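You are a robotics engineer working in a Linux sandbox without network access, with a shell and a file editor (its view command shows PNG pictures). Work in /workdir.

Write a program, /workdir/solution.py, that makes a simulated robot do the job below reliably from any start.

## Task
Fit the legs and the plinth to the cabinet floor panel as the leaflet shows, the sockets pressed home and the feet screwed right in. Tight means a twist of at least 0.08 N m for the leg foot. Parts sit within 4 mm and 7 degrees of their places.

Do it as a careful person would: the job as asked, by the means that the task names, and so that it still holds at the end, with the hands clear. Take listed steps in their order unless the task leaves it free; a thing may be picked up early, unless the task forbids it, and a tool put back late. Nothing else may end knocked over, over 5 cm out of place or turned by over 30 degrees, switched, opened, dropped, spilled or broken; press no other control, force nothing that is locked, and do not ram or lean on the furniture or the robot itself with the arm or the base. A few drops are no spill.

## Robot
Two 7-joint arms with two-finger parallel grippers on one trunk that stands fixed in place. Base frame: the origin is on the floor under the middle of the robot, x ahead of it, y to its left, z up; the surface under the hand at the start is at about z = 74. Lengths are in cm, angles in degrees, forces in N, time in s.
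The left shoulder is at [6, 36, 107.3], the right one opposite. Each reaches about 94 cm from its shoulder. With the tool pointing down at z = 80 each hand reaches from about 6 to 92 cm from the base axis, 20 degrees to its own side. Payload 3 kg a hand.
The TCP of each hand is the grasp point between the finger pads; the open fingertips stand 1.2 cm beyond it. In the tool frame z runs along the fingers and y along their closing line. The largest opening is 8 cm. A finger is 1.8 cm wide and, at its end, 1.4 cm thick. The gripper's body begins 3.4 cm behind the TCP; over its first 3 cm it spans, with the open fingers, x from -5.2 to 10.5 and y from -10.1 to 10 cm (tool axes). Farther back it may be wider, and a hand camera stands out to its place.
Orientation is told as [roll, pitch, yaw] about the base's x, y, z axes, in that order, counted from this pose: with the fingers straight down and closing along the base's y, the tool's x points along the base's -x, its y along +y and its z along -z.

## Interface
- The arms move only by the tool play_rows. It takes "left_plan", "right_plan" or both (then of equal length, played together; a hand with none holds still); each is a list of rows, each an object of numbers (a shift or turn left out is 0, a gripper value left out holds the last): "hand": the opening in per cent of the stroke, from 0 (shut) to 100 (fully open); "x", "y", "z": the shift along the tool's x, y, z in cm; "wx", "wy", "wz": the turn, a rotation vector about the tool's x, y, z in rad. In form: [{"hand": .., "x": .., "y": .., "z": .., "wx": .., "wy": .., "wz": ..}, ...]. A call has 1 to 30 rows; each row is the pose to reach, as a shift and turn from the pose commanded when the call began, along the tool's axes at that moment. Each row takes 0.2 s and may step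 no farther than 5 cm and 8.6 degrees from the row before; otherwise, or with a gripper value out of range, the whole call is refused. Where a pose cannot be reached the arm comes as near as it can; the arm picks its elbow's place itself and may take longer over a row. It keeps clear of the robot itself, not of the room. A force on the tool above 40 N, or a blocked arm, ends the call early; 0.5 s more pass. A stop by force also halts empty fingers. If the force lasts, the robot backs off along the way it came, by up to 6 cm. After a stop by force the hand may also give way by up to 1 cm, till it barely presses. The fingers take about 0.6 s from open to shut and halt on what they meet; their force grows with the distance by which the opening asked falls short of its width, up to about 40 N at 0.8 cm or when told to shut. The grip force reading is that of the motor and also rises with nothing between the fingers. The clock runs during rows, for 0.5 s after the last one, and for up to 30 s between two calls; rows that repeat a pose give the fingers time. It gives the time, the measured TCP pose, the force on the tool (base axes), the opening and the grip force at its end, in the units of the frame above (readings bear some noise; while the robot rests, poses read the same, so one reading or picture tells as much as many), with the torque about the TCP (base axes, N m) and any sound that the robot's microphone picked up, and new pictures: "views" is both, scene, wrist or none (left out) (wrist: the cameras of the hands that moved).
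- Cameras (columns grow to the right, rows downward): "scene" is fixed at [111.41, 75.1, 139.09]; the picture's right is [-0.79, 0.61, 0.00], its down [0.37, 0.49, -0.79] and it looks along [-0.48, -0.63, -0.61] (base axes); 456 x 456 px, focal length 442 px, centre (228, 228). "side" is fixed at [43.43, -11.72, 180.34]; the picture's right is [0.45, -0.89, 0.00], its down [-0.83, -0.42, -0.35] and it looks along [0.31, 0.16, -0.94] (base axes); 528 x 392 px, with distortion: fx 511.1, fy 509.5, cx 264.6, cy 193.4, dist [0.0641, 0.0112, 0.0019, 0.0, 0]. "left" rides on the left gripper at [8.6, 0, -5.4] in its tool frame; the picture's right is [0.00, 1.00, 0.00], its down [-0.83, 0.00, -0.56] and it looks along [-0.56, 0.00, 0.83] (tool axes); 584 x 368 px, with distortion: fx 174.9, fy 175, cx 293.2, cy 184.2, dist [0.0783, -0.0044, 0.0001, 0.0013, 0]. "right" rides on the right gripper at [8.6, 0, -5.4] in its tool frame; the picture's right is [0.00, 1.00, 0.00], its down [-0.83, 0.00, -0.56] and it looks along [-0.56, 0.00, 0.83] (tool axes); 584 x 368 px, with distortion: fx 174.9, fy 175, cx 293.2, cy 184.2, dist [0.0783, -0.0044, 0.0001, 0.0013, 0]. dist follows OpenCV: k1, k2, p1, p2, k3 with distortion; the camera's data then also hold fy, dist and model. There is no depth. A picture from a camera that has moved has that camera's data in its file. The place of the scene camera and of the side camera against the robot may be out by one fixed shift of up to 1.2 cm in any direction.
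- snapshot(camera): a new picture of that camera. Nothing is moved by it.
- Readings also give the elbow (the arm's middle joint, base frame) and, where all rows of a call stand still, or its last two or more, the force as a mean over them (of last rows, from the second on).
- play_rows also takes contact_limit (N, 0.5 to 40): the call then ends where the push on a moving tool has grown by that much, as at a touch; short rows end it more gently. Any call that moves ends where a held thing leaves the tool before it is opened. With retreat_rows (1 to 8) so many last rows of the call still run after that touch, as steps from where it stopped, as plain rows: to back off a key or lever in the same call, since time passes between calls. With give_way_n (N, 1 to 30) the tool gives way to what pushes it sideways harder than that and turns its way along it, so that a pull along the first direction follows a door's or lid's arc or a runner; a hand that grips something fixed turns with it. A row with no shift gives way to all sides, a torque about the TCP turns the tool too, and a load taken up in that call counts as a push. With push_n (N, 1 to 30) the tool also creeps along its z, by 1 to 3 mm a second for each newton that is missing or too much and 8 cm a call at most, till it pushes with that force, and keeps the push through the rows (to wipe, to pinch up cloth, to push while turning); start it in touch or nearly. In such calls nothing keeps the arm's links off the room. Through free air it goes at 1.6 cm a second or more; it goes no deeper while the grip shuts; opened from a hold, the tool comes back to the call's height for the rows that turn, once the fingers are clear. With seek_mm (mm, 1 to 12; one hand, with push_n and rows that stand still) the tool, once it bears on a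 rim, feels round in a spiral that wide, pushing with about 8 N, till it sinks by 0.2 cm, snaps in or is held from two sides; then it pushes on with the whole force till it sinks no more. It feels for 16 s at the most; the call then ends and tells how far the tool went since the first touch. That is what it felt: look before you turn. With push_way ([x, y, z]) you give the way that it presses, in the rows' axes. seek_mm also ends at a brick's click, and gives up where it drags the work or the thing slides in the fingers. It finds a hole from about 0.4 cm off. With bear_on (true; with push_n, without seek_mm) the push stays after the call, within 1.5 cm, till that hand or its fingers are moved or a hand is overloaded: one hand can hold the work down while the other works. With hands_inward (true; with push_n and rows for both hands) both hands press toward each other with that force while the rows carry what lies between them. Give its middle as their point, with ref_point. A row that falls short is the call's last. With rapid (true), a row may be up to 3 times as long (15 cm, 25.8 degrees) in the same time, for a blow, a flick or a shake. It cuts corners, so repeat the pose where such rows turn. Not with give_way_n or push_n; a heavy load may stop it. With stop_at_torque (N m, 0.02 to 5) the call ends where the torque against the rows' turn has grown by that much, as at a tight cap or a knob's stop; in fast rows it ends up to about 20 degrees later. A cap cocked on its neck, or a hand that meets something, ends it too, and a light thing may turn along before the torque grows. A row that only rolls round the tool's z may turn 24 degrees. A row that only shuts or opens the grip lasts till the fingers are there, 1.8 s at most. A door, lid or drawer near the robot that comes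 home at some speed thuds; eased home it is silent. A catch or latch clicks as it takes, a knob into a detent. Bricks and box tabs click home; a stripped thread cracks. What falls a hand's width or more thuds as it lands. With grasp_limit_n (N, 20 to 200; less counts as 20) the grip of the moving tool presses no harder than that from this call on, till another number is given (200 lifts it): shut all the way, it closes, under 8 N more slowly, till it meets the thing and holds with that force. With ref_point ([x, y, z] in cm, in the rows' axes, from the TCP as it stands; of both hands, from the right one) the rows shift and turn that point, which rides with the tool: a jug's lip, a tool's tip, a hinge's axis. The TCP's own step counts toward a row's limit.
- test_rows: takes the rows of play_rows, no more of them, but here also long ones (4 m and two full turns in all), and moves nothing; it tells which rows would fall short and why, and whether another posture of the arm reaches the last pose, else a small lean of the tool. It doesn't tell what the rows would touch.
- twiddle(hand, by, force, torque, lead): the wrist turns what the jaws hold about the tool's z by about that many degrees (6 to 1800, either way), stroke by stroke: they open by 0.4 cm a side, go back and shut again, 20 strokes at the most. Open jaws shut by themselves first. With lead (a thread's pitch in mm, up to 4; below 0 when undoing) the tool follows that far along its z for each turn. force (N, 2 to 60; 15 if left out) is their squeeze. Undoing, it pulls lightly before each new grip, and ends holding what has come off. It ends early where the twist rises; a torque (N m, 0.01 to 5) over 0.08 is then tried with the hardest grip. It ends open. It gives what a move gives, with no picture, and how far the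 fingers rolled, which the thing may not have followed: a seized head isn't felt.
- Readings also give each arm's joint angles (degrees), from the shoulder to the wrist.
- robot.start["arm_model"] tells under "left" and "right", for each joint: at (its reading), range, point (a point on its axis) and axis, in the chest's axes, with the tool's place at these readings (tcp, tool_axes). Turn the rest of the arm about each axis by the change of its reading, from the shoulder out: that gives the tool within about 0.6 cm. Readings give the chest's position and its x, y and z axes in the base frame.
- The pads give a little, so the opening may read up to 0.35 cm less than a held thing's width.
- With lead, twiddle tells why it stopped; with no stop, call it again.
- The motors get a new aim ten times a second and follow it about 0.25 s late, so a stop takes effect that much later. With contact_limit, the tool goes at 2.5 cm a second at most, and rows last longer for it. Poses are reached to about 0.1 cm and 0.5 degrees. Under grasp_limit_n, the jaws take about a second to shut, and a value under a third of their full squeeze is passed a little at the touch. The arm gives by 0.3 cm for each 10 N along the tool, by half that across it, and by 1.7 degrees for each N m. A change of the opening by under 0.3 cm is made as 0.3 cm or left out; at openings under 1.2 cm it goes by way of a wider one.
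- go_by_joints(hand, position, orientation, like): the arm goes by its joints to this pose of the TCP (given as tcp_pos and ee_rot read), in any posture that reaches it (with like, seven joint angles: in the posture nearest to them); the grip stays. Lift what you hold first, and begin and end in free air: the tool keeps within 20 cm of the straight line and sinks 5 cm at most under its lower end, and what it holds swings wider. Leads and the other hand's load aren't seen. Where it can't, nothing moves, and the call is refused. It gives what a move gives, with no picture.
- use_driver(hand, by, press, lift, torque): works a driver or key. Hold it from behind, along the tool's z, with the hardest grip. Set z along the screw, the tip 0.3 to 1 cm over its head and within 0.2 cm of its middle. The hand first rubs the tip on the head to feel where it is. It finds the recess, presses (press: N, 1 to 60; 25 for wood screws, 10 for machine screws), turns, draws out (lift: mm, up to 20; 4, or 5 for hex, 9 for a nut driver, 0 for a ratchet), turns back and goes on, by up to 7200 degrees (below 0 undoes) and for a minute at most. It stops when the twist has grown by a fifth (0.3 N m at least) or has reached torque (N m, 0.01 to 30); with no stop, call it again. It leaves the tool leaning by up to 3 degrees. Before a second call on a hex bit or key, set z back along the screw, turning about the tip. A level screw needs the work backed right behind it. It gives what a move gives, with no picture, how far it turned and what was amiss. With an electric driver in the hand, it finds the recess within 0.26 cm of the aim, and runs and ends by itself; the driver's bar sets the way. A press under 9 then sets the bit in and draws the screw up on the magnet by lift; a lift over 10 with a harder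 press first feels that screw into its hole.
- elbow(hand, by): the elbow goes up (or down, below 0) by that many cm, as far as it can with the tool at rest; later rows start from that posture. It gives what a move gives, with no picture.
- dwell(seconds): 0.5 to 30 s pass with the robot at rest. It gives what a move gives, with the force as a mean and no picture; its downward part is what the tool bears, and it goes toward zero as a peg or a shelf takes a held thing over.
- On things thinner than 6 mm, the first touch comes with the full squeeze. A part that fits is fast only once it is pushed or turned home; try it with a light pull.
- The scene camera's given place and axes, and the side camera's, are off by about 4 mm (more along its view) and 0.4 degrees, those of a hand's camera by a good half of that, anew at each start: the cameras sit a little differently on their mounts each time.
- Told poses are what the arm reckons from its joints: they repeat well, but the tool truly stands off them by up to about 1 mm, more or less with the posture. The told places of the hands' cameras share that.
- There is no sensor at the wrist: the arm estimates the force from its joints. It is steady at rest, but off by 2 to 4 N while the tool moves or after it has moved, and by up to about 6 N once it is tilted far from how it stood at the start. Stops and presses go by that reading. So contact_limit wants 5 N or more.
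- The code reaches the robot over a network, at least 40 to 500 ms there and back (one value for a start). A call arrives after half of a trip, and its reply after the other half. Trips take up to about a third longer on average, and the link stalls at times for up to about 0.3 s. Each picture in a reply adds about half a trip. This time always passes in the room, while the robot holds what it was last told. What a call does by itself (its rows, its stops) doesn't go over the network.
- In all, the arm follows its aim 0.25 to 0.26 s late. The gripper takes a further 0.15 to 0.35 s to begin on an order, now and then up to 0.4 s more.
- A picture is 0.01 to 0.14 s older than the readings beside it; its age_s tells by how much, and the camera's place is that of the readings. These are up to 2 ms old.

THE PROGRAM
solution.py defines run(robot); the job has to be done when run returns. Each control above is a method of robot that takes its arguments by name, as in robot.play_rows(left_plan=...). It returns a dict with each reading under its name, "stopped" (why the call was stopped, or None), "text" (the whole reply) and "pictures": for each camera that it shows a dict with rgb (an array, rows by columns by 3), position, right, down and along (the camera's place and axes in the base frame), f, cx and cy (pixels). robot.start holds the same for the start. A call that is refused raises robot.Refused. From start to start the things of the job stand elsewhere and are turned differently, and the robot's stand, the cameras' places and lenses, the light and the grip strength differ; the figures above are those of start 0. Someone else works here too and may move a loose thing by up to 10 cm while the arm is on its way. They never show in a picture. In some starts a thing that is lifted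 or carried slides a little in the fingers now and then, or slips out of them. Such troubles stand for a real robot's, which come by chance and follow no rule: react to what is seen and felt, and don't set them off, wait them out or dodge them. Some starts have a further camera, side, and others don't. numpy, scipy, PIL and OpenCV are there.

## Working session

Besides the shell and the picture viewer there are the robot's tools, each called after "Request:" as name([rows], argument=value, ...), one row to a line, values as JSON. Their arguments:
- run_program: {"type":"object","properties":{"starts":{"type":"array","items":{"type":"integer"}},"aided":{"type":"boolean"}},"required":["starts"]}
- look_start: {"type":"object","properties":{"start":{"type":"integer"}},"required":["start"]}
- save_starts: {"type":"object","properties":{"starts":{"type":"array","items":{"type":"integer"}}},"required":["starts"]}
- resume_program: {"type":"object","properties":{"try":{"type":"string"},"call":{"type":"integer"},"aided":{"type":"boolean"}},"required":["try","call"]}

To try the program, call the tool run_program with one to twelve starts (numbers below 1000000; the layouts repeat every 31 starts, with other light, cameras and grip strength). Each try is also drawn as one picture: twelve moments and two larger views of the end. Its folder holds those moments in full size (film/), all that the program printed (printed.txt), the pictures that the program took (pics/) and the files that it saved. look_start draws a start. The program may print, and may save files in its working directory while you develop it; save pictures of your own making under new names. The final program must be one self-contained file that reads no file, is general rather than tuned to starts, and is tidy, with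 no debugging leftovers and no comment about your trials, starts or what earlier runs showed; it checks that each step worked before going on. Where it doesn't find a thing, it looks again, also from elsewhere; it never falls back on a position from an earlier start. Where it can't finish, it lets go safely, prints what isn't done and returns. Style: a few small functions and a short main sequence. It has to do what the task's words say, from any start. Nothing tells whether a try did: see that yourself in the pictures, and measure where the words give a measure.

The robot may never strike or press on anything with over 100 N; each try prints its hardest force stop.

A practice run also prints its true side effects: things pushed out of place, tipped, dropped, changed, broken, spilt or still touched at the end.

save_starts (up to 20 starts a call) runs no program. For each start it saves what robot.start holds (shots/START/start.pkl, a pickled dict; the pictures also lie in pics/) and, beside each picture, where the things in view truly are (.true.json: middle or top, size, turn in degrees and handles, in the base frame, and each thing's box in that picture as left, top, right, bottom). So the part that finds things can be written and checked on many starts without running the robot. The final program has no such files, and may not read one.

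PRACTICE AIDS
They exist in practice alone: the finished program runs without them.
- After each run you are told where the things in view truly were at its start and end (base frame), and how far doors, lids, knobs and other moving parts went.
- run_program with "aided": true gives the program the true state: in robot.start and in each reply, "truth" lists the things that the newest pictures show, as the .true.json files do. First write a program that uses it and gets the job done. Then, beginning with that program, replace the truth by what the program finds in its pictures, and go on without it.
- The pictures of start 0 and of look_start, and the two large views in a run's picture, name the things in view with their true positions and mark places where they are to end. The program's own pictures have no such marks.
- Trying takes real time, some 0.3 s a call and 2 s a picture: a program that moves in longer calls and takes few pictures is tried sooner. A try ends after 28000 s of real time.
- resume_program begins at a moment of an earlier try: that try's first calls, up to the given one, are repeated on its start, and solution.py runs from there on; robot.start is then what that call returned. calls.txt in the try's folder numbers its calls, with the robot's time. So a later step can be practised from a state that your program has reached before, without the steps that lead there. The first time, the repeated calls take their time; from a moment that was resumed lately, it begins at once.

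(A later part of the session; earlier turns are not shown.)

```bash
cd /workdir && cat src/e_plan.py; cat devlog.py; cat h75.py; cat h76.py; cat L.py
```

```text
# ---------------------------------------------------------------- planning

HOVER = 6  # height over a grip from which the hand takes a look
ROOM = 1.1  # how much wider than a part the jaws open
TUBE_GRIP = 9.3 * UP  # where a lying tube is taken to stand it up
Move = namedtuple('Move', 'cost arm part grasp leg')


def grasps(kind):
    """The ways to hold a part for fitting: tool poses in its frame, each with what speaks against it."""
    spec = KINDS[kind]
    yaws = {'clip': (90, -90), 'plinth': (90, -90), 'socket': range(0, 360, 30)}.get(kind, range(0, 360, 15))
    spots = {'clip': [(0.86, 0)], 'plinth': [(0, 0), (0, 2), (0, 4)]}.get(kind, [(0, 0)])
    backs = {'socket': (0, 0.4, 0.8), 'foot': (0, 0.4, 0.8), 'clip': (0, 0.3)}.get(kind, [0])
    for tilt in sorted({sign * tilt for tilt in spec.tilts for sign in (1, -1)}):
        height = spec.tips + 1.2 * np.cos(np.radians(tilt)) + 0.9 * abs(np.sin(np.radians(tilt)))
        for yaw, (x, y), back in itertools.product(yaws, spots, backs):
            on_corners = kind == 'socket' and yaw % 60 > 0
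            yield tool((x, y, height), yaw, tilt) @ frame(-back * UP), y / 3 + on_corners + 4 * back


def pinches(part):
    """The ways to merely pick a part up as it lies: tool poses in its frame, their cost and their width."""
    points = points_of(part.kind)
    spots = [TUBE_GRIP, 6 * UP, 3 * UP, UP] if part.kind == 'tube' else [points.mean(0)]
    for spot, yaw, tilt, back in itertools.product(spots, range(0, 360, 10), range(-50, 51, 10), np.arange(0, 3, 0.5)):
        grasp = inv(part.pose) @ tool(place(part.pose, spot), yaw, tilt) @ frame(-back * UP)
        _, across, along = place(inv(grasp), points).T
        line, width = abs(grasp[:3, 1]), 2 * abs(across).max()
        askew = line[2] + line[:2].min() * (part.kind in ('socket', 'clip'))
        if -3.2 < along.min() < 0.5 and width < (4.6 if part.kind == 'tube' else 7.4):
            yield grasp, 15 * askew + 4 * max(back, back ** 2), np.ceil(2 * width) / 2


def pokes(way):
    """Poses of the shut hand that push one way along y with the fingertips at the origin; each with its cost."""
    for skew, tilt, aside, side in itertools.product(range(-45, 46, 9), (24, 30, 36), (-0.8, 0, 0.8), (1, -1)):
        pose = tool((0, 0, 0), 90 * way * side + skew, side * tilt) @ frame((0.9 * side, aside, -1.2))
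        yield pose, abs(skew) / 30 + abs(aside)


def rater(bench, arm, width, rise, without):
    """A function that tells how awkward a pose of the hand is: inf if out of reach or obstructed."""
    points, near, far = hand_points(width + ROOM), bench.heights(0.3, *without), bench.heights(1.8, *without)

    def rate(pose):
        bulk = arm.bulk(pose, points)
        if pose[2, 2] > -np.cos(np.radians(55)) or bench.clearance(near, bulk) < 0.05:
            return np.inf
        slack, roll = min(arm.slack(pose), arm.slack(raised(pose, rise))), arm.split(pose)[5]
        if slack < 0.1 or abs(roll) > 161:
            return np.inf
        strain = max(1.5 - slack, 0) + max(abs(roll) - 145, 0) / 10 + 5 * (lean(pose) > 33 and abs(roll) > 90)
        failed = sum(norm((pose - bad)[:2, 3]) < 5 and angle_between(pose, bad) < 25 for bad in arm.mishaps)
        return ((lean(pose) / 20) ** 2 + ((roll - 45 * arm.side) / 150) ** 2 + strain + 3 * failed
                + (bench.clearance(far, bulk) < 0))
    return rate


def seat_rater(bench, arm, kind, leg, *gone):
    """A function that gives, for a grasp, the cost and the turn of the best way onto a leg."""
    spec = KINDS[kind]
    below = [part for part in bench.parts if part.leg == leg and kind != 'plinth']
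    rate = rater(bench, arm, spec.grip[1], spec.entry - spec.release + spec.hover, [*below, *gone])
    seats = {turn: bench.panel @ seat(kind, leg, spec.release) @ frame(yaw=turn) for turn in range(0, 360, spec.period)}
    known = {}

    def cost(pose):
        key = pose.round(2).tobytes()
        return known[key] if key in known else known.setdefault(key, rate(pose))
    return lambda grasp: min((cost(at @ grasp), turn) for turn, at in seats.items())


def direct_move(bench, kind, leg, sources, *gone):
    """The easiest way for one arm to bring one of the sources to a leg."""
    moves, options = [Move(np.inf, None, None, None, leg)], list(grasps(kind))
    for arm in bench.arms:
        at_seat = seat_rater(bench, arm, kind, leg, *gone)
        for part in sources:
            below = [other for other in bench.parts if other.leg == part.leg and other.leg is not None]
            rate, pose = rater(bench, arm, KINDS[kind].grip[1], HOVER, [part, *below, *gone]), bench.where(part)
            costs = ((grasp, cost + rate(pose @ grasp)) for grasp, cost in options)
            moves += [Move(cost + at_seat(grasp)[0], arm, part, grasp, leg) for grasp, cost in costs if cost < np.inf]
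    return min(moves, key=lambda move: move.cost)


def next_move(bench, kind):
    """The next move toward filling a leg. A tube may first go onto a later leg, for the other arm to take.

    A foot may not: once it stands in a tube, it can catch in the thread and lift the tube with it.
    """
    leg, *stops = bench.vacant(kind)
    loose = bench.loose(kind)
    if kind != 'tube':
        return direct_move(bench, kind, leg, loose)
    waiting = [part for part in bench.parts if part.kind == kind and part.leg is not None and part.leg > leg]
    best = direct_move(bench, kind, leg, loose + waiting)
    for stop in stops if best.cost > 2.5 else ():
        first = direct_move(bench, kind, stop, loose)
        stand_in = Part(kind, seat(kind, stop, KINDS[kind].release), stop)
        cost = first.cost + direct_move(bench, kind, leg, [stand_in]).cost + 2
        best = min(best, first._replace(cost=cost), key=lambda move: move.cost)
    return best


def set_down_spots(bench, part):
    """Free spots for a part, each with the cost of going on from there. On the panel it is in the way."""
    def onward(spot):
        stand_in = Part(part.kind, frame(spot, heading(bench.panel)))
        return min(direct_move(bench, part.kind, bench.vacant(part.kind)[0], [stand_in], part).cost, 9)
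    return [(spot, onward(spot) + 4 * over_panel(bench.panel, spot)) for spot in bench.free_spots(part)]


def landing(part, grasp, spots, rate):
    """The cost and the pose of the best way to set a held part down, as upright as may be.

    A tube is either stood up or laid flat, turned so that it can be stood up the next time.
    """
    def later(pose):
        if part.kind == 'tube' and pose[2, 2] < 0.7:
            return rate(tool(place(pose, TUBE_GRIP), heading(pose @ frame(pitch=-90)), -42))
        return abs(heading(pose)) / 45 if part.kind == 'clip' else 2 * pose[0, 2]
    options, upright = [(np.inf, None)], np.degrees(np.arctan2(-grasp[2, 0], -grasp[2, 2]))
    for tilt in (upright, upright + 90, upright - 90) if part.kind == 'tube' else range(-50, 51, 10):
        lying = tool((0, 0, 0), 0, tilt) @ inv(grasp)
        lying = shifted(lying, [*-middle(part.kind, lying)[:2], -corners_of(part.kind, lying)[:, 2].min()])
        over = np.degrees(np.arccos(np.clip(lying[2, 2], -1, 1)))
        for (spot, onward), yaw in itertools.product(spots, range(0, 360, 30)):
            pose = frame(spot, yaw) @ lying
            options.append((rate(pose @ grasp) + (over / 15) ** 2 + later(pose) + onward, pose))
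    return min(options, key=lambda option: option[0])


def turning_move(bench, part, *gone):
    """The best way to pinch a part that lies badly and to set it down better, if there is one."""
    moves, spots = [], set_down_spots(bench, part)
    for arm in bench.arms:
        rate = functools.cache(functools.partial(rater, bench, arm, rise=HOVER, without=[part, *gone]))
        options = [(cost + rate(width)(part.pose @ grasp), grasp, width) for grasp, cost, width in pinches(part)]
        for cost, grasp, width in sorted(options, key=lambda option: option[0])[:100]:
            if cost < np.inf:
                more, pose = landing(part, grasp, spots, rate(width))
                moves.append((cost + more, arm, grasp, (0.5, width), pose))
    cost, *move = min(moves, key=lambda move: move[0], default=[np.inf])
    return move if cost < np.inf else None


def upright_grasp(bench, part, options):
    """The arm and the grasp, out of the options, that suit a part on a leg best."""
    rated = []
    for arm in bench.arms:
        rate = rater(bench, arm, KINDS[part.kind].grip[1], 4, [other for other in bench.parts if other.leg == part.leg])
        for grasp in options:
            pose = bench.where(part) @ grasp
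            rated.append((rate(pose) + abs(arm.split(pose)[5]) / 60, arm, grasp))
    cost, arm, grasp = min(rated, key=lambda option: option[0])
    if cost == np.inf:
        raise Upset(f'no hand gets at a fitted {part.kind}')
    return arm, grasp


def poking_move(bench, clip, turn):
    """The arm and the poses that push a fitted clip's tab round by a turn, if any hand gets at it."""
    moves, way = [], np.sign(turn)
    tab_end = np.array([3.62, -way, 0.8])
    arc = [bench.where(clip) @ frame(place(frame(yaw=yaw), tab_end)) for yaw in np.linspace(-10 * way, turn, 4)]
    for arm in bench.arms:
        rate = rater(bench, arm, -ROOM, 3, [clip])
        moves += [(cost + max(rate(at @ poke) for at in arc), arm, [at @ poke for at in arc])
                  for poke, cost in pokes(way)]
    cost, *move = min(moves, key=lambda move: move[0])
    return move if cost < 9 else None


def pull_needed(bench):
    """The shift toward the robot that the panel needs for upright hands to reach all of the work."""
    spots = [seat('foot', leg, 21) for leg in range(4)] + [seat('plinth', 0, 18)]

    def slack(pull):
        poses = [shifted(bench.panel, (-pull, 0, 0)) @ spot @ FINGERS_DOWN for spot in spots]
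        return min(max(arm.slack(pose) for arm in bench.arms) for pose in poses)
    return -next((pull for pull in np.arange(0, 15, 0.25) if slack(pull) > (1.5 if pull < 4.5 else 0.8)), 0), 0, 0


def free_shift(bench, by):
    """As much of a shift as keeps the panel clear of other things and its legs over the table."""
    loose = [(part.kind, part.pose) for part in bench.parts if part.leg is None]
    heights, rim = bench.MAP.heights(loose, 0.3, bench.ground), points_of('panel')
    leading = rim[rim @ bench.panel[:3, :3].T @ unit(np.array(by)) > 11]

    def free(shift):
        panel = shifted(bench.panel, shift)
        borne = bench.table[bench.MAP.cells(place(panel, np.array([(LEGS[2][0] - 1, 0, 0)])))].all()
        return borne and bench.clearance(heights, place(panel, leading)) > -0.1
    return max(itertools.takewhile(free, np.linspace((0, 0, 0), by, 19)), key=norm, default=np.zeros(3))


def room_needed(bench, part):
    """The shift that takes the panel away from a part wedged beside or behind it."""
    own = place(inv(bench.panel), middle(part.kind, part.pose))[:2]
    gaps = abs(own) - PANEL_HALF
    axis = gaps.argmax()
    wedged = -0.5 < gaps.max() < 4.2 and gaps.min() < 2 and (axis == 1 or own[0] > 0)
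    return free_shift(bench, -4.5 * np.sign(own[axis]) * bench.panel[:3, axis]) if wedged else np.zeros(3)


# ---- development only: keep every picture with the truth, log the steps
import pickle as _pickle, sys as _sys, traceback as _tb
np.set_printoptions(precision=2,suppress=True,linewidth=200)
_LOG=[]; _F=open('log.txt','w'); _T=open('truth.txt','w'); _S={'truth':[],'t':0,'n':0}
_KIND={'leg socket':'socket','leg tube':'tube','plinth clip':'clip','leg foot':'foot','plinth':'plinth','cabinet floor panel':'panel'}
_MID={'socket':(0,0,.75),'tube':(0,0,5.8),'clip':(.86,0,.7),'foot':(0,0,1.75),'plinth':(-.45,0,7.25),'panel':(0,0,-.9)}
def _log(*a): print(f"{_S['t']:.0f}s #{_S['n']}",*a,file=_F,flush=True)
def _truth(r):
    t=r.get('truth'); t=(t['things'] if isinstance(t,dict) else t)
    if t:
        _S['truth']=t; print(_S['n'],_S['t'],[(_KIND.get(x['name']),x['centre'],x['yaw'],x['tilt']) for x in t],file=_T,flush=True)
def _err(kind,pose):
    c=place(pose,np.array(_MID[kind],float)); T=[t for t in _S['truth'] if _KIND.get(t['name'])==kind]
    if not T: return ''
    t=min(T,key=lambda t:norm(t['centre']-c)); per={'socket':180,'tube':60,'foot':1e-9}.get(kind,360)
    return f"err{c-t['centre']} yaw{wrap(heading(pose)-t['yaw']-90,per):.1f} lean{lean(pose):.1f}/{t['tilt']}"
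class _Spy:
    def __init__(s,r): s._r=r; s.start=r.start; s.Refused=r.Refused
    def __getattr__(s,name):
        def call(**k):
            r=getattr(s._r,name)(**k); _S['n']+=1; _S['t']=r.get('time_s',_S['t']); _truth(r)
            extra={a:b for a,b in r.items() if 'joints allow' not in a and 'stops so' not in a and not a.startswith(('left_','right_','chest','time_s','text','pictures','stopped','truth','taken','every row'))}
            if r['stopped'] or extra or 'push_n' in k or _sys._getframe(2).f_code.co_name=='grip':
                h=k.get('hand') or ('left' if 'left_plan' in k else 'right')
                _log('   ',_sys._getframe(2).f_code.co_name.replace('<genexpr>','go'),{a:b for a,b in k.items() if a not in('left_plan','right_plan','push_way','hand')},r.get(h+'_tcp_pos'),'F',r.get(h+'_ft_force'),'w',r.get(h+'_gripper_width'),(r['stopped'] or '').replace('the force on the tool changed by as much as was asked','dF').replace('stopped in ','').replace('the force on the tool','F')[:42],str(extra)[:420] if extra else '')
            return r
        return call
def _look(self):
    r=self.robot.snapshot(camera=self.name); p=dict(r['pictures'][self.name]); v=View(p,self.camera)
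    p['rgb']=cv2.imencode('.png',p['rgb'])[1]
    tag=_sys._getframe(1).f_code.co_name.strip('<>'); _LOG.append(0); b=_S.get('bench')
    _pickle.dump(dict(tag=tag,hand=self.name,pic=p,pose=self.pose,width=self.width,truth=r.get('truth'),mount=self.camera.mount,white=self.camera.white,time=_S['t'],
        load=self.load and self.load.kind,held=self.held,panel=b.panel,parts=[(q.kind,q.pose,q.leg,q is self.load) for q in b.parts]),open(f'v{len(_LOG):03d}_{tag}.pkl','wb'))
    return v
Arm.look=_look
def _wrap(owner,name,after):
    f=getattr(owner,name) if owner else globals()[name]
    def g(*a,**k):
        try: r=f(*a,**k)
        except Upset as e:
            if not hasattr(e,'told'): e.told=1; _log('UPSET',e,' <- '.join(f.name for f in _tb.extract_tb(e.__traceback__)[::-1] if f.name!='g'))
            raise
        m=after(r,*a)
        if m: _log(name,m)
        return r
    setattr(owner,name,g) if owner else globals().__setitem__(name,g)
def _near(arm): return ' '.join(f"{_KIND.get(t['name'])}{np.array(t['centre'])}y{t['yaw']:.0f}t{t['tilt']}" for t in _S['truth'] if _KIND.get(t['name']) and norm((t['centre']-arm.pose[:3,3])[:2])<3.5)
_wrap(Bench,'__init__',lambda r,b,*a:_S.update(bench=b))
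_wrap(Bench,'find_panel',lambda r,b,*a:_err('panel',b.panel))
_wrap(Bench,'refind_panel',lambda r,b,*a:_err('panel',b.panel))
_wrap(Bench,'follow_panel',lambda r,b,*a:f'v{len(_LOG)} q{r:.2f} '+_err('panel',b.panel))
_wrap(Bench,'search',lambda r,b,*a:f'v{len(_LOG)} missing {b.missing()} '+' '.join(f'{p.kind}{middle(p.kind,p.pose).round(1)}'+(f'L{np.degrees(np.arccos(p.pose[2,2])):.0f}' if p.pose[2,2]<.996 else '') for p in b.parts if p.leg is None))
_wrap(Bench,'sight',lambda r,b,part,*a:f'v{len(_LOG)} moved {r:.2f} '+_err(part.kind,b.where(part)))
_wrap(Bench,'sits',lambda r,b,part,*a:(part.leg is not None or r<.7) and f'v{len(_LOG)} {part.kind} {part.leg} q{r:.2f} '+_err(part.kind,b.where(part)))
_wrap(Bench,'inspect',lambda r,b,arm,part:f'{r} {part.kind} {part.leg} '+_near(arm))
_wrap(None,'next_move',lambda r,b,*a:'none' if r.cost==np.inf else f'{r.part.kind} {b.where(r.part)[:3,3]} -> leg {r.leg} {r.arm.name} tilt {lean(r.grasp):.0f} cost {r.cost:.1f}')
_wrap(None,'turning_move',lambda r,b,p,*a:'none' if not r else f'{r[0].name} pick lean {lean(p.pose@r[1]):.0f} grip {r[2][1]} to {r[3][:3,3]} over {lean(r[3]):.0f} lean {lean(r[3]@r[1]):.0f}'+' WITHOUT'*len(a))
_wrap(None,'slide_panel',lambda r,b,by:r and f'{np.array(by)}')
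_wrap(None,'check_load',lambda r,b,arm,*a:f'v{len(_LOG)} {arm.load.kind} q{r:.2f} w{arm.width} '+_err(arm.load.kind,arm.pose@arm.held))
_wrap(None,'check_plinth',lambda r,arm,*a:f'v{len(_LOG)} w{arm.width} '+_err('plinth',arm.pose@arm.held))
def _toff():
    T=_S['truth']; P=[t for t in T if _KIND.get(t['name'])=='panel']; L=[t for t in T if t['name']=='plinth']; S=[t['centre'] for t in T if _KIND.get(t['name']) in('socket','tube','foot') and P and t['centre'][0]>P[0]['centre'][0]]
    if not(P and L): return ''
    w=frame(yaw=P[0]['yaw']+90)[:3,1]
    return f"true {w@(np.array(L[0]['centre'])-P[0]['centre']):.2f} by legs({len(S)}) {w@(np.array(L[0]['centre'])-np.mean(S,0)):.2f} clips {[t['yaw']-P[0]['yaw'] for t in T if _KIND.get(t['name'])=='clip']}"
_wrap(Bench,'plinth_offset',lambda r,*a:f'v{len(_LOG)} {r:.2f} '+_toff())
_wrap(Bench,'clip_turn',lambda r,b,c:f'v{len(_LOG)} leg {c.leg} {r:.1f} '+_err('clip',b.where(c)))
_wrap(None,'poking_move',lambda r,b,c,t:'none' if not r else f'{r[0].name} {t:.1f} lean {lean(r[1][0]):.0f} slack {r[0].slack(r[1][0]):.1f} roll {r[0].split(r[1][0])[5]:.0f} at {r[1][0][:3,3]}')
_wrap(None,'sink',lambda r,arm,o,*a:f'h{r:.2f} off{(arm.pose-o)[:2,3]}')
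_wrap(None,'feel_way',lambda r,*a:f'h{r:.2f}')
_wrap(Bench,'travel',lambda r,b,arm,g,*a:(_S.get('joints') or g is arm.rest) and f"{arm.name} {g[:3,3]} {arm.reply[arm.name+'_joint angles']}")
_wrap(None,'assemble',lambda r,*a:'done')
_wrap(None,'put_back',lambda r,b,arm:_near(arm))
_skip=set(); _fit_parts=fit_parts
class _End(Stuck): pass
def fit_parts(bench,kind):
    if kind in _skip: raise _End('test over')
    _fit_parts(bench,kind)
_run=run
def run(robot):
    try: _run(_Spy(robot))
    except Exception as e: _log('CRASH',repr(e),' <- '.join(f'{f.name}:{f.lineno}' for f in _tb.extract_tb(e.__traceback__)[::-1] if f.name!='g')); print('CRASH',repr(e)[:200])
    _F.close()
"""all seatings of feet: height reached, lean in the jaws, outcome"""
import glob,re,numpy as np
R=[]
for f in sorted(glob.glob('runs/0[2-4]*/log.txt')):
    t=open(f).read()
    for m in re.finditer(r'next_move foot \[(.*?)\] -> leg (\d) (\w+) tilt (\d+)(.*?)(inspect (\w+) foot|UPSET)',t,re.S):
        b=m.group(5); cl=re.findall(r'check_load v(\d+) foot q([\d.]+) w[\d.]+ err\[(.*?)\] yaw\S+ lean([\d.]+)/(\d+)',b); hs=re.findall(r'(sink|feel_way) h([\d.]+)',b)
        if cl and hs: R.append((f[5:-8],int(cl[-1][0]),float(cl[-1][1]),np.array(cl[-1][2].split(),float),float(cl[-1][3]),int(cl[-1][4]),int(m.group(4)),[(a[0],float(h)) for a,h in hs],m.group(7),round(float(m.group(1).split()[2]),1)))
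print(len(R))
h=np.array([r[7][0][1] for r in R]); print('first sink',np.percentile(h,[0,5,25,50,75,90,95,100]))
for r in R:
    if r[7][0][1]>11.5 or r[5]>=3 or r[8]!='True' or len(r[7])>1: print(*r)
import pickle; pickle.dump(R,open('h75.pkl','wb'))
print('q by true lean',{k:np.percentile([r[2] for r in R if r[5]==k],[0,10,50]).round(2).tolist()+[sum(r[5]==k for r in R)] for k in sorted({r[5] for r in R})})
"""lean of a held foot, measured in the line-up picture"""
from L import *
import multiprocessing as mp
R=pickle.load(open('h75.pkl','rb')); R=[r for r in R if r[0]>'027' and r[0]!='043_start500']
def job(r):
    d=load(r[0],[r[1]])[0]; view=d['view']; before=d['pose']@d['held']; others=known(d)+fingers(d)
    T,t=true_near(d,'foot',before[:3,3])
    jaws=frame(d['pose'][:3,3],heading(d['pose']@frame(yaw=90))-90)
    def best(starts,freedom,reaches=(.4,.3,.2,.2),pen=0):
        def measure(at,reach): return [edges(view,'foot',at,reach,others,rows=330)]
        return max((fit(measure,s,freedom,jaws,reaches,fewest=12) for s in starts),key=lambda f:f[1]-.1*norm((before-f[0])[:3,3])-pen*lean(f[0]))
    play=(.06,.1,.15,.1,.7,.2)
    out=[]
    A=best([raised(before,-s) for s in (0,.6)],play)
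    piv=before@frame(2.85*UP)
    tip=lambda a:nudged(before,np.r_[0,0,0,np.radians(a)*jaws[:3,1]],piv[:3,3])
    B=best([tip(a) for a in (-9,-6,-3,0,3,6,9)],(.1,.1,.15,.1,2,.2))
    C=best([tip(a) for a in (-6,0,6)],(.1,.1,.15,1,4,.2))
    for p,q in (A,B,C):
        own=jaws[:3,:3].T@p[:3,2]
        out.append((round(float(q),2),round(float(np.degrees(own[0])),1),round(float(np.degrees(own[1])),1),(jaws[:3,:3].T@(place(p,1.75*UP)-t['centre'])).round(2)))
    return r[0],r[1],r[6],t['tilt'],r[9],out
with mp.Pool(2) as p: O=p.map(job,R,4)
pickle.dump(O,open('h76.pkl','wb'))
for o in O:
    if o[3]>=3: print(*o[:5],*[f'| {a} {b} {c} {e}' for a,b,c,e in o[5]])
for k in range(3):
    S=[o[5][k] for o in O if o[3]<=1]
    print(k,len(S),'q',np.percentile([s[0] for s in S],[0,10,50]),'lean',np.percentile([np.hypot(s[1],s[2]) for s in S],[50,90,97,100]),'xy',np.percentile([norm(s[3][:2]) for s in S],[50,90,100]),'z',np.percentile([abs(s[3][2]) for s in S],[50,90,100]))
"""load pictures logged by devlog"""
from dev import *
exec(src('a','b','c','d','e','f'))
def load(run,nums=None):
    fs=sorted(glob.glob(f'/workdir/runs/{run}/v*_*.pkl')); last={}
    out=[]
    for f in fs:
        n=int(f.split('/')[-1][1:4]); d=pickle.load(open(f,'rb')); last[d['hand']]=(d['mount'],d['white'])
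        if nums is None or n in nums:
            d=rd(f); d['n']=n; out.append(d)
    cams={}
    for h,(m,w) in last.items(): cams[h]=Camera(); cams[h].mount=m; cams[h].white=w
    for d in out: d['view']=View(d['pic'],cams[d['hand']])
    return out
def known(d,without_load=True):
    return [(k,p if leg is None else d['panel']@p) for k,p,leg,isload in d['parts'] if not isload]
def fingers(d): return [('finger', d['pose'] @ frame(yaw=yaw) @ frame((0, d['width'] / 2, 0))) for yaw in (0, 180)]
def true_near(d,kind,at):
    T=[tpose(t,frame)[1:]+(t,) for t in things(d['truth']) if KIND.get(t['name'])==kind]
    return min(T,key=lambda x:norm(x[0][:3,3]-at))
```

```bash
cd /workdir && export OMP_NUM_THREADS=1 && python h75.py | cut -c1-220; cat dev.py | head -50; cat vm.py; cat u7.py
```

```text
270
first sink [11.12 11.3  11.37 11.41 11.45 11.5  11.56 12.19]
024_start13 80 0.45 [ 0.07 -0.23  0.13] 0.1 0 0 [('s', 11.54)] True 74.2
024_start19 112 0.64 [-0.05 -0.06 -0.07] 0.3 1 0 [('s', 11.79), ('f', 11.74), ('s', 11.37)] True 74.3
024_start3 81 0.62 [-0.02 -0.08 -0.12] 0.3 0 0 [('s', 11.77), ('f', 11.74), ('s', 11.32)] True 74.3
027_start314 116 0.6 [-0.05 -0.12  0.07] 0.3 1 28 [('s', 11.55)] True 74.9
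027_start316 87 0.48 [-0.53 -0.32 -0.09] 0.2 5 14 [('s', 11.92), ('f', 11.84), ('s', 11.94), ('f', 11.35)] True 74.0
027_start321 82 0.76 [ 0.2   0.07 -0.16] 0.3 5 14 [('s', 11.34)] True 74.0
027_start325 82 0.8 [-0.04 -0.    0.12] 0.3 3 14 [('s', 11.45)] True 74.0
028_start328 101 0.45 [-0.04 -0.05 -0.13] 0.0 5 14 [('s', 11.8), ('f', 11.33)] True 74.0
028_start330 102 0.76 [ 0.35  0.12 -0.38] 0.1 5 14 [('s', 11.5)] True 74.0
029_start338 82 0.68 [ 0.   -0.13 -0.02] 0.0 5 28 [('s', 11.54)] True 74.9
031_start374 88 0.9 [-0.03 -0.02  0.12] 0.2 2 28 [('s', 11.56)] True 74.9
031_start381 76 0.8 [-0.05  0.09  0.12] 0.2 0 0 [('s', 11.55)] True 74.4
031_start381 88 0.46 [ 0.04 -0.03 -0.09] 0.3 5 14 [('s', 11.52)] True 74.0
031_start386 88 0.68 [ 0.05 -0.06  0.07] 0.2 3 14 [('s', 11.53)] True 74.0
031_start389 88 0.35 [-0.16 -0.04 -0.15] 0.3 5 14 [('s', 11.41)] True 74.0
031_start395 120 0.95 [-0.12 -0.03  0.01] 0.3 3 28 [('s', 11.48)] True 74.9
034_start375 144 0.77 [-0.02  0.07  0.11] 0.2 1 28 [('s', 11.61)] True 74.9
034_start378 139 0.47 [-0.49 -0.35  0.2 ] 0.3 2 40 [('s', 12.19), ('f', 12.27), ('s', 12.11), ('f', 12.1), ('s', 12.2), ('f', 12.16)] None 76.7
034_start378 170 0.53 [-0.05 -0.2   0.15] 0.3 4 14 [('s', 12.09), ('f', 11.56)] True 74.0
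034_start383 162 0.41 [-0.11 -0.07 -0.04] 0.2 5 14 [('s', 11.45)] True 74.0
035_start403 84 0.9 [-0.12 -0.    0.14] 0.0 4 28 [('s', 11.66)] True 74.9
035_start409 77 0.76 [-0.01  0.04 -0.04] 0.1 1 0 [('s', 12.01), ('f', 11.92), ('s', 11.4)] True 74.4
035_start409 89 0.35 [ 0.05 -0.11 -0.05] 0.1 4 14 [('s', 11.44)] True 74.0
035_start413 84 0.7 [ 0.02  0.04 -0.02] 0.3 3 0 [('s', 11.34)] True 74.0
038_start421 113 0.86 [ 0.12 -0.06 -0.01] 0.0 1 0 [('s', 11.53)] True 74.4
038_start421 117 0.9 [ 0.1  -0.04  0.06] 0.3 0 0 [('s', 11.51)] False 74.4
038_start421 143 0.25 [-0.05 -0.05 -0.12] 0.3 5 14 [('s', 11.41)] True 74.0
038_start424 130 0.96 [ 0.07  0.03 -0.13] 0.6 1 0 [('s', 12.07), ('f', 11.46)] False 74.4
038_start432 96 0.54 [-0.05  0.02  0.03] 0.4 5 14 [('s', 11.47)] True 74.0
043_start500 88 0.52 [-0.17  0.    0.02] 0.8 6 0 [('s', 11.15)] False 87.2
044_start506 96 0.99 [-0.12 -0.07  0.16] 0.3 0 28 [('s', 11.52)] True 74.9
044_start507 96 0.46 [ 0.05 -0.04 -0.08] 0.1 6 14 [('s', 11.81), ('f', 11.34)] True 74.0
044_start508 96 0.95 [-0.01 -0.03  0.06] 0.5 1 28 [('s', 11.52)] True 74.9
045_start510 98 0.86 [-0.06  0.01 -0.01] 0.4 4 0 [('s', 11.56)] True 74.0
045_start511 96 0.62 [-0.04  0.01 -0.01] 0.3 3 14 [('s', 11.38)] True 74.0
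045_start513 97 0.58 [ 0.14 -0.06 -0.09] 0.3 5 0 [('s', 11.34)] True 74.0
045_start514 114 0.33 [-0.02 -0.15 -0.07] 0.3 5 14 [('s', 11.43)] True 74.0
046_start516 114 0.66 [-0.04 -0.04  0.06] 0.3 3 14 [('s', 11.49)] True 74.0
047_start524 96 0.91 [ 0.1  -0.16  0.06] 0.7 6 28 [('s', 11.63)] True 74.9
047_start525 96 0.52 [ 0.02  0.08 -0.03] 0.6 5 14 [('s', 11.46)] True 74.0
047_start526 96 0.54 [-0.16 -0.11  0.06] 0.3 5 14 [('s', 11.65)] False 74.0
q by true lean {0: [0.33, 0.62, 0.79, 156], 1: [0.45, 0.59, 0.77, 79], 2: [0.47, 0.49, 0.8, 8], 3: [0.62, 0.64, 0.69, 6], 4: [0.35, 0.4, 0.7, 4], 5: [0.25, 0.34, 0.5, 14], 6: [0.46, 0.47, 0.52, 3]}
"""offline helpers"""
import glob,pickle,sys,time
from vm import rd,sheet
import numpy as np
np.set_printoptions(precision=2,suppress=True,linewidth=190)
def src(*names):
    return '\n\n'.join(open(f).read() for n in names for f in sorted(glob.glob(f'/workdir/src/{n}_*.py')))
KIND={'leg socket':'socket','leg tube':'tube','plinth clip':'clip','leg foot':'foot','plinth':'plinth','cabinet floor panel':'panel'}
MID={'socket':(0,0,.75),'tube':(0,0,5.8),'clip':(.86,0,.7),'foot':(0,0,1.75),'plinth':(-.45,0,7.25),'panel':(0,0,-.9)}
def things(T): return (T['things'] if isinstance(T,dict) else T) or []
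def tpose(t,frame):
    k=KIND[t['name']]; return k,frame(t['centre'],t['yaw']+90)@frame(-np.array(MID[k]))
def alltruth(ds,frame):
    out=[]
    for d in ds:
        for t in things(d['truth']):
            out=[u for u in out if np.linalg.norm(np.array(u['centre'])-t['centre'])>1]+[t]
    return [tpose(t,frame)+(t,) for t in out if t['name'] in KIND]
import cv2
def overlay(view,E,centre,half=70,z=3,gain=.6):
    u=view.project(np.array(centre,float)); x0,y0=(u-half).astype(int)
    im=(np.clip(view.rgb*gain,0,1)**.7*255).astype('u1')
    im=cv2.warpAffine(im,np.array([[z,0,-x0*z],[0,z,-y0*z]],float),(2*half*z,2*half*z),flags=cv2.INTER_CUBIC)
    for p,n,o,px,st in E:
        for a,b,s in zip(view.project(p),view.project(p+n*o[:,None]),st):
            cv2.circle(im,tuple(((a-[x0,y0])*z).round().astype(int)),1,(255,0,0),-1)
            if s>.5: cv2.circle(im,tuple(((b-[x0,y0])*z).round().astype(int)),1,(0,255,0),-1)
    return im
import sys,pickle,cv2,numpy as np
def rd(f):
    d=pickle.load(open(f,'rb')); p=d['pic']
    if p['rgb'].ndim<3: p['rgb']=cv2.imdecode(p['rgb'],1)
    return d
def sheet(ims,cols,out,scale=1):
    h=max(i.shape[0] for i in ims); w=max(i.shape[1] for i in ims); rows=-(-len(ims)//cols)
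    S=np.zeros((rows*h,cols*w,3),'u1')
    for k,i in enumerate(ims):
        if i.ndim==2: i=np.dstack([i]*3)
        S[k//cols*h:k//cols*h+i.shape[0],k%cols*w:k%cols*w+i.shape[1]]=i[...,::-1]
    cv2.imwrite(out,cv2.resize(S,None,fx=scale,fy=scale,interpolation=cv2.INTER_CUBIC if scale>1 else cv2.INTER_AREA))
if __name__=='__main__':
    sheet([rd(f)['pic']['rgb'] for f in sys.argv[4:]],int(sys.argv[3]),sys.argv[1],float(sys.argv[2]))
"""overlay of true pose edges for a kind in given views: kind run:n ..."""
from L import *
ims=[];k=sys.argv[1]
for a in sys.argv[2:]:
    run,n=a.split(':'); d=load(run,[int(n)])[0]; v=d['view']
    T,t=true_near(d,k,d['pose'][:3,3])
    E=edges(v,k,T,.3,[x for x in known(d) if norm((x[1]-T)[:3,3])>1]+fingers(d),rows=330)
    ims.append(overlay(v,[E],middle(k,T),half=55,z=4)); ims.append(overlay(v,[],middle(k,T),half=55,z=4))
sheet(ims,4,'o.png',.85)
```

```bash
cd /workdir && grep -n -A32 "next_move foot" runs/047_start526/log.txt | cut -c1-260 | sed -n 1,150p
```

```text
180:611s #330 next_move foot [ 64.43 -15.49  74.38] -> leg 0 left tilt 0 cost 0.0
181-618s #332 sight v82 moved 0.12 err[-0.17  0.07  0.03] yaw0.0 lean0.0/0
182-620s #334 sight v83 moved 0.03 err[-0.15  0.09  0.03] yaw-0.0 lean0.0/0
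183-627s #337     grip {} [64.37, -15.39, 77.73] F [-0.5, -1.9, 1.4] w 5.26  
184-632s #340 check_load v84 foot q0.86 w5.26 err[-0.12 -0.01  0.02] yaw0.0 lean0.1/0
185-632s #340 follow_panel v84 q0.97 err[-0.16 -0.06  0.  ] yaw0.2 lean0.0/0
186-637s #343 sink h11.38 off[-0.    0.02]
187-640s #345     grip {} [74.57, 18.4, 90.53] F [1.7, -3.0, 1.8] w 6.66  
188-641s #347 follow_panel v85 q0.99 err[-0.14 -0.06  0.  ] yaw0.1 lean0.0/0
189-641s #347 sits v85 foot 0 q0.76 err[-0.07  0.06  0.  ] yaw0.0 lean0.0/0
190-641s #347 inspect True foot 0 tube[74.7 18.3 82. ]y-90t0 clip[75.6 18.4 79.1]y-89t0 socket[74.7 18.3 76.6]y-90t0 foot[74.7 18.3 89. ]y-57t0
191:641s #347 next_move foot [ 73.41 -15.47  74.37] -> leg 1 right tilt 0 cost 0.0
192-647s #348 travel left [ 56.  69. 104.] [-20.0, 10.3, -14.0, 110.3, 2.9, 59.5, -35.3]
193-652s #351 sight v86 moved 0.06 err[-0.06 -0.01  0.02] yaw0.0 lean0.0/0
194-655s #353 sight v87 moved 0.01 err[-0.06 -0.01  0.02] yaw0.0 lean0.0/0
195-662s #356     grip {} [73.4, -15.5, 77.72] F [0.9, -0.8, 1.5] w 5.22  
196-666s #359 check_load v88 foot q0.71 w5.22 err[ 0.04 -0.14 -0.01] yaw0.0 lean0.2/0
197-666s #359 follow_panel v88 q0.94 err[-0.09 -0.11  0.01] yaw0.3 lean0.0/0
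198-671s #362 sink h11.40 off[-0.01 -0.02]
199-673s #364     grip {} [74.79, 0.7, 90.43] F [1.4, -1.3, 1.3] w 6.62  
200-675s #366 follow_panel v89 q0.96 err[-0.11 -0.06  0.01] yaw0.4 lean0.0/0
201-675s #366 sits v89 foot 1 q0.88 err[-0.16 -0.11  0.01] yaw-0.0 lean0.0/0
202-675s #366 inspect True foot 1 tube[74.8  0.8 82. ]y-149t0 clip[75.7  0.8 79.1]y-90t0 socket[74.8  0.8 76.6]y90t0 foot[74.9  0.9 89. ]y-74t0
203:675s #366 next_move foot [ 73.43 -25.46  74.37] -> leg 2 right tilt 0 cost 0.0
204-679s #369 sight v90 moved 0.05 err[-0.09 -0.    0.02] yaw-0.0 lean0.0/0
205-682s #371 sight v91 moved 0.06 err[-0.03  0.01  0.02] yaw-0.0 lean0.0/0
206-689s #374     grip {} [73.49, -25.51, 77.81] F [1.8, -1.0, 1.5] w 5.26  
207-694s #377 check_load v92 foot q0.88 w5.26 err[-0.04  0.01 -0.04] yaw-0.0 lean0.3/0
208-694s #377 follow_panel v92 q0.89 err[-0.07 -0.1   0.01] yaw0.2 lean0.0/0
209-699s #380 sink h11.36 off[0.02 0.03]
210-702s #382     grip {} [57.54, 18.23, 90.44] F [0.2, -0.8, 0.2] w 6.66  
211-703s #384 follow_panel v93 q0.91 err[-0.09 -0.1   0.01] yaw0.2 lean0.0/0
212-703s #384 sits v93 foot 2 q0.84 err[-0.12 -0.03  0.01] yaw0.0 lean0.0/0
213-703s #384 inspect True foot 2 tube[57.6 18.3 82. ]y-30t0 socket[57.5 18.3 76.5]y-90t0 foot[57.6 18.3 89. ]y-48t0
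214:703s #384 next_move foot [ 64.32 -33.39  74.  ] -> leg 3 right tilt 14 cost 1.3
215-709s #387 sight v94 moved 0.07 err[-0.05 -0.05 -0.05] yaw0.0 lean0.0/5
216-712s #389 sight v95 moved 0.06 err[ 0.01 -0.08 -0.05] yaw0.0 lean0.0/5
217-719s #392     grip {} [64.39, -33.47, 77.58] F [0.8, -0.1, -0.1] w 5.26  
218-724s #395 check_load v96 foot q0.54 w5.26 err[-0.16 -0.11  0.06] yaw-0.0 lean0.3/5
219-724s #395 follow_panel v96 q0.87 err[-0.06 -0.08  0.01] yaw0.2 lean0.0/0
220-730s #398     go {'contact_limit': 8} [57.57, 0.68, 90.91] F [0.4, 0.1, 1.0] w 5.26 row 4 (right hand): dF; the commanded pose 
221-731s #399     go {'contact_limit': 8} [57.63, 0.63, 90.92] F [0.1, 0.1, 1.1] w 5.26 row 2 (right hand): dF; the commanded pose 
222-731s #399 sink h11.65 off[ 0.03 -0.05]
223-732s #400     grip {} [57.62, 0.63, 90.91] F [0.3, 0.0, 0.0] w 6.66  
224-734s #401     go {} [57.59, 0.6, 95.87] F [1.2, -1.3, -1.4] w 6.66  {'heard': 'thud, thud'}
225-734s #402 follow_panel v97 q0.88 err[-0.08 -0.06  0.01] yaw0.2 lean0.0/0
226-734s #402 sits v97 foot 3 q0.17 err[-17.24  -0.2    0.01] yaw0.0 lean0.0/0
227-740s #406 follow_panel v99 q0.91 err[-0.11 -0.09  0.  ] yaw0.3 lean0.0/0
228-740s #406 refind_panel err[-0.11 -0.09  0.  ] yaw0.3 lean0.0/0
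229-740s #406 sits v99 foot 3 q0.18 err[-17.27  -0.24   0.  ] yaw0.0 lean0.0/0
230-740s #406 inspect False foot 3 
231-740s #406 UPSET a foot does not sit in its place put_on <- fit_parts <- fit_parts <- assemble
232-745s #407 travel right [ 56. -53. 104.] [-36.1, -1.5, 17.0, 125.1, 0.8, 56.3, -19.4]
233-767s #417 follow_panel v103 q0.91 err[-0.18 -0.02  0.  ] yaw0.2 lean0.0/0
234-767s #417 refind_panel err[-0.18 -0.02  0.  ] yaw0.2 lean0.0/0
235-788s #427 travel left [ 56.  69. 104.] [-32.7, 10.2, -0.8, 110.1, 0.2, 59.3, -33.8]
236-803s #436 sits v111 foot 1 q0.89 err[-0.14 -0.08  0.  ] yaw-0.0 lean0.0/0
237-803s #436 sits v111 foot 2 q0.87 err[-0.22  0.04  0.  ] yaw-0.0 lean0.0/0
238-803s #436 sits v111 foot 0 q0.93 err[-0.12  0.11  0.  ] yaw-0.0 lean0.0/0
239-803s #436 sits v111 tube 3 q0.77 err[-0.14  0.04  0.  ] yaw0.2 lean0.0/0
240-810s #438 travel right [ 56. -53. 104.] [-57.1, -1.5, 38.1, 124.7, 1.2, 56.8, -19.6]
241-828s #447 sits v115 foot 3 q0.12 err[-17.34  -0.16   0.  ] yaw-0.0 lean0.0/0
242-828s #447 sits v115 socket 3 q0.87 err[-0.14  0.04 -0.05] yaw0.2 lean0.0/0
243-828s #447 sits v115 socket 2 q0.86 err[-0.11  0.07  0.01] yaw0.1 lean0.0/0
244-828s #447 sits v115 tube 0 q0.89 err[-0.12  0.11  0.  ] yaw0.2 lean0.0/0
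245-828s #447 sits v115 clip 1 q0.81 err[-0.18  0.04  0.  ] yaw1.7 lean0.0/0
246-828s #447 sits v115 tube 2 q0.84 err[-0.22  0.04  0.  ] yaw0.2 lean0.0/0
```

```bash
cd /workdir && cat x0.py; cat mk.sh; sed -n 385,405p runs/047_start526/calls.txt | cut -c1-300; grep -E "^(389|395|402) " runs/047_start526/truth.txt | cut -c1-900; cat xk.py; cat ed.py
```

```text
def P(arm,tag):
    r=arm.reply; T=r.get('truth') or []; T=T['things'] if isinstance(T,dict) else T
    near=' '.join(f"{t['name'][-6:]}{t['centre']}y{t['yaw']}t{t['tilt']}" for t in T if norm((t['centre']-arm.pose[:3,3])[:2])<3.5)
    print(tag, r['time_s'], arm.pose[:3,3].round(2), r[arm.name+'_ee_rot'], 'F',arm.force, 'T', r[arm.name+'_wrist_torque'], 'w',arm.width, r.get('heard',''), (r.get('stopped') or '')[:50],near)
#!/bin/bash
# mk.sh [extra files]: solution.py = src/* + extras
cd /workdir; python3 - "$@" <<'PY'
import sys,glob
open('solution.py','w').write('\n\n'.join(open(f).read() for f in sorted(glob.glob('src/*.py')))+''.join(open(f).read() for f in sys.argv[1:]))
PY
python3 -m py_compile solution.py && wc -l solution.py
385 707.8 s play_rows
386 709.0 s play_rows
387 709.2 s snapshot
388 711.7 s play_rows
389 712.0 s snapshot
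390 713.4 s play_rows
391 716.4 s play_rows
392 718.6 s play_rows
393 720.4 s play_rows
394 723.6 s play_rows
395 723.9 s snapshot
396 725.5 s play_rows
397 727.6 s play_rows
398 729.5 s play_rows
399 730.8 s play_rows
400 732.4 s play_rows
401 734.2 s play_rows
402 734.4 s snapshot
403 736.8 s play_rows
404 737.1 s snapshot
405 740.5 s play_rows
389 711.7 [('panel', [67.3, 9.6, 74.9], -90.0, 0), ('tube', [57.6, 0.7, 82.0], -91.0, 0), ('tube', [74.7, 18.3, 82.0], -90.0, 0), ('tube', [74.8, 0.8, 82.0], -149.0, 0), ('tube', [57.6, 18.3, 82.0], -30.0, 0), ('clip', [75.6, 18.4, 79.1], -89.0, 0), ('clip', [75.7, 0.8, 79.1], -90.0, 0), ('plinth', [68.4, 47.4, 83.6], 7.0, 0), ('socket', [74.7, 18.3, 76.5], -90.0, 0), ('foot', [74.7, 18.3, 89.0], -57.0, 0), ('socket', [57.6, 0.7, 76.5], -90.0, 0), ('foot', [64.4, -33.4, 75.8], -99.0, 5), ('socket', [74.8, 0.8, 76.6], 90.0, 0), ('foot', [74.8, 0.9, 89.0], -74.0, 0), ('socket', [57.5, 18.3, 76.5], -90.0, 0), ('foot', [57.6, 18.3, 89.0], -48.0, 0)]
395 723.6 [('panel', [67.3, 9.6, 74.9], -90.0, 0), ('tube', [57.6, 0.7, 82.0], -91.0, 0), ('tube', [74.7, 18.3, 82.0], -90.0, 0), ('tube', [74.8, 0.8, 82.0], -149.0, 0), ('tube', [57.6, 18.3, 82.0], -30.0, 0), ('clip', [75.6, 18.4, 79.1], -89.0, 0), ('clip', [75.7, 0.8, 79.1], -90.0, 0), ('plinth', [68.4, 47.4, 83.6], 7.0, 0), ('socket', [74.7, 18.3, 76.5], -90.0, 0), ('foot', [74.7, 18.3, 89.0], -57.0, 0), ('socket', [57.6, 0.7, 76.5], -90.0, 0), ('foot', [57.7, 0.9, 93.9], -147.0, 5), ('socket', [74.8, 0.8, 76.6], 90.0, 0), ('foot', [74.8, 0.9, 89.0], -74.0, 0), ('socket', [57.5, 18.3, 76.5], -90.0, 0), ('foot', [57.6, 18.3, 89.0], -48.0, 0)]


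# ---- dev: stop after the second trouble
PATIENCE=1
import re
def sub(p,a,b):
    s=open(p).read(); assert s.count(a)==1,(p,s.count(a),a); open(p,'w').write(s.replace(a,b))
def fn(p,name,new):
    """replace a whole function or method"""
    s=open(p).read(); m=re.search(rf'^( *)def {name}\(.*?(?=\n+^\1(?:def |@|class |[A-Za-z#])|\n+^(?:def |class |[A-Z#])|\n*\Z)',s,re.S|re.M); assert m,name
    if not new: s=s[:m.start()]+s[m.end():].lstrip('\n')
    else: s=s[:m.start()]+new.strip('\n')+s[m.end():]
    open(p,'w').write(s)
g,v,c,b,e,f=[f'/workdir/src/{n}.py' for n in('a_geometry','b_vision','c_arm','d_bench','e_plan','f_steps')]; d='/workdir/devlog.py'
```

```bash
cd /workdir && python vm.py o.png 1.3 2 runs/047_start526/v094*.pkl runs/047_start526/v095*.pkl runs/047_start526/v096*.pkl runs/047_start526/v097*.pkl
```

```text
(no output)
```

View /workdir/o.png

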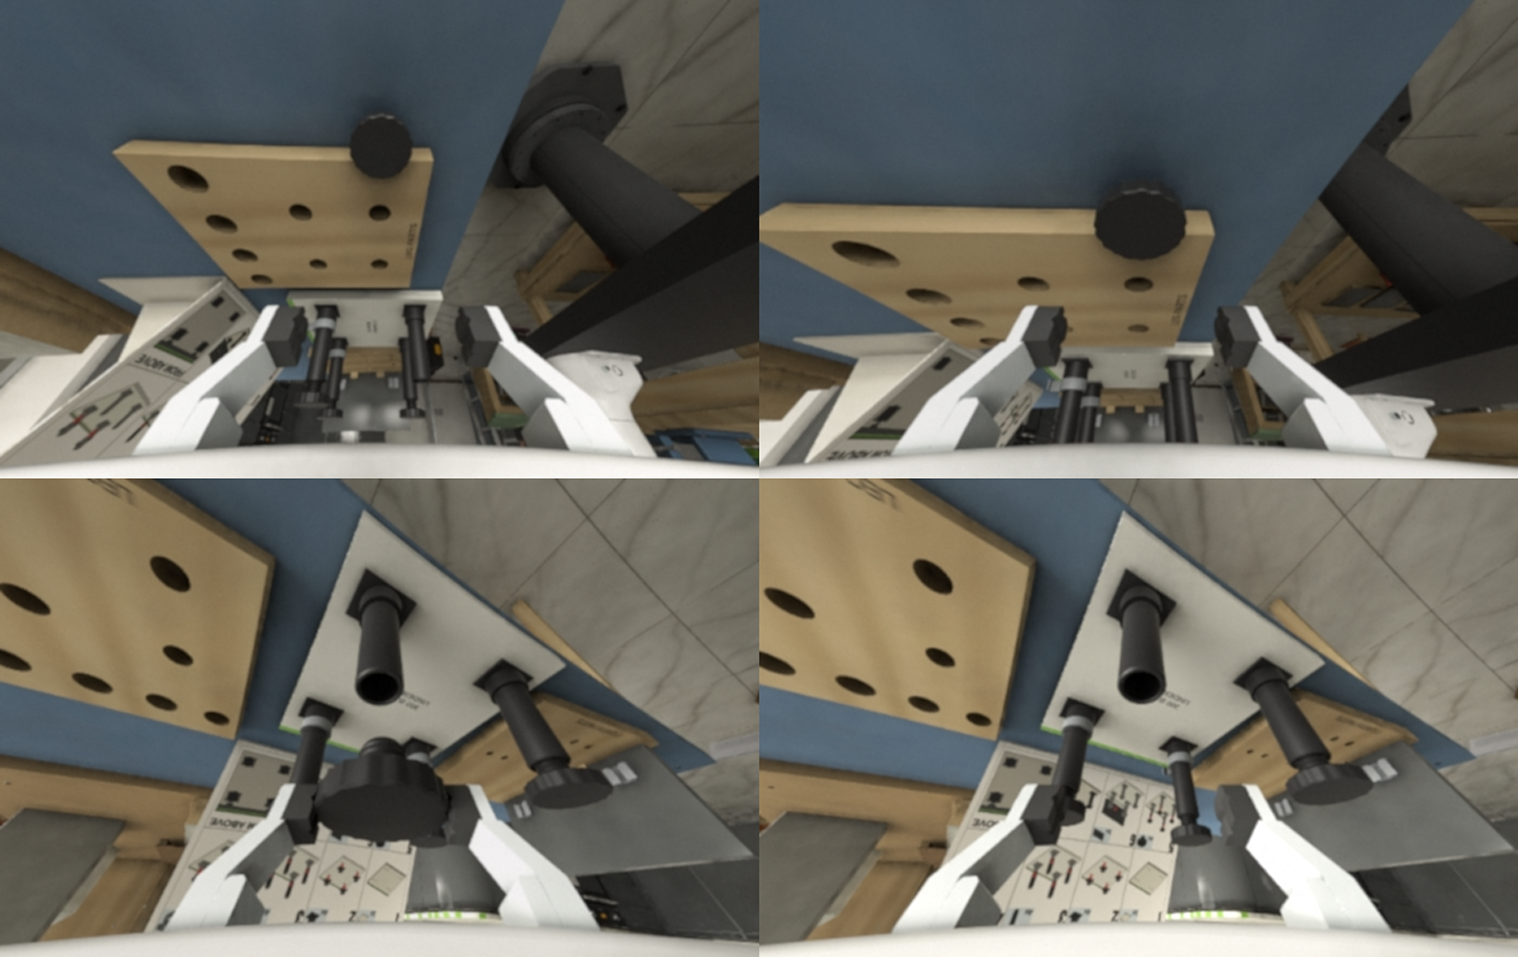

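```bash
cd /workdir && cat x1.py | head -40; cat xr.py | head -30; cat xs.py | head -30
```

```text
def run(robot):
    arm=Arm(robot,'left'); P(arm,'start')
    arm.press(30,give_way_n=3); P(arm,'giveway')
    arm.press(1,give_way_n=3); P(arm,'ease')
    arm.press(30,give_way_n=3); P(arm,'giveway')
    arm.press(1,give_way_n=3); P(arm,'ease')
    arm.go(shifted(arm.pose,(-7,0,0)),step=.4); P(arm,'pull')
    arm.grip(5); arm.go(raised(arm.pose,6),step=1.2); P(arm,'up')
def _run(robot):
    b=Bench(robot); R=[]
    for arm in b.arms: arm.go(arm.rest); arm.unwind()
    for arm in b.arms:
        for x,y,z in ((62,26,79),(74,26,79),(60,2,86),(74,10,86),(68,45,78),(60,-12,78)):
            y=y if arm.side>0 else 8-y
            for yaw in range(0,360,45):
                for tilt in (-58,-42,42,58):
                    pose=tool((x,y,z),yaw,tilt); roll=arm.split(pose)[5]; sl=arm.slack(pose)
                    if sl<.1 or abs(roll)>161: continue
                    W=arm.way(arm.pose,[pose]); W=[W[i] for i in np.unique(np.linspace(0,len(W)-1,14).astype(int))]
                    try: r=robot._r.test_rows(**arm.rows(W))
                    except robot.Refused as e: R.append((arm.name,x,y,z,yaw,tilt,roll,sl,'refused '+str(e)[:80])); continue
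                    R.append((arm.name,x,y,z,yaw,tilt,roll,sl,'ok' if 'every row is in reach' in r else r['text'][:400]))
    _pickle.dump(R,open('reach.pkl','wb')); print(len(R),sum(r[-1]!='ok' for r in R))
_S['joints']=1
def _run(robot):
    b=Bench(robot); b.find_panel()
    for arm in b.arms: b.round_of_looks(arm,(72,b.panel[1,3]+32*arm.side),105)
    b.travel(b.arms[1],b.arms[1].rest)
```

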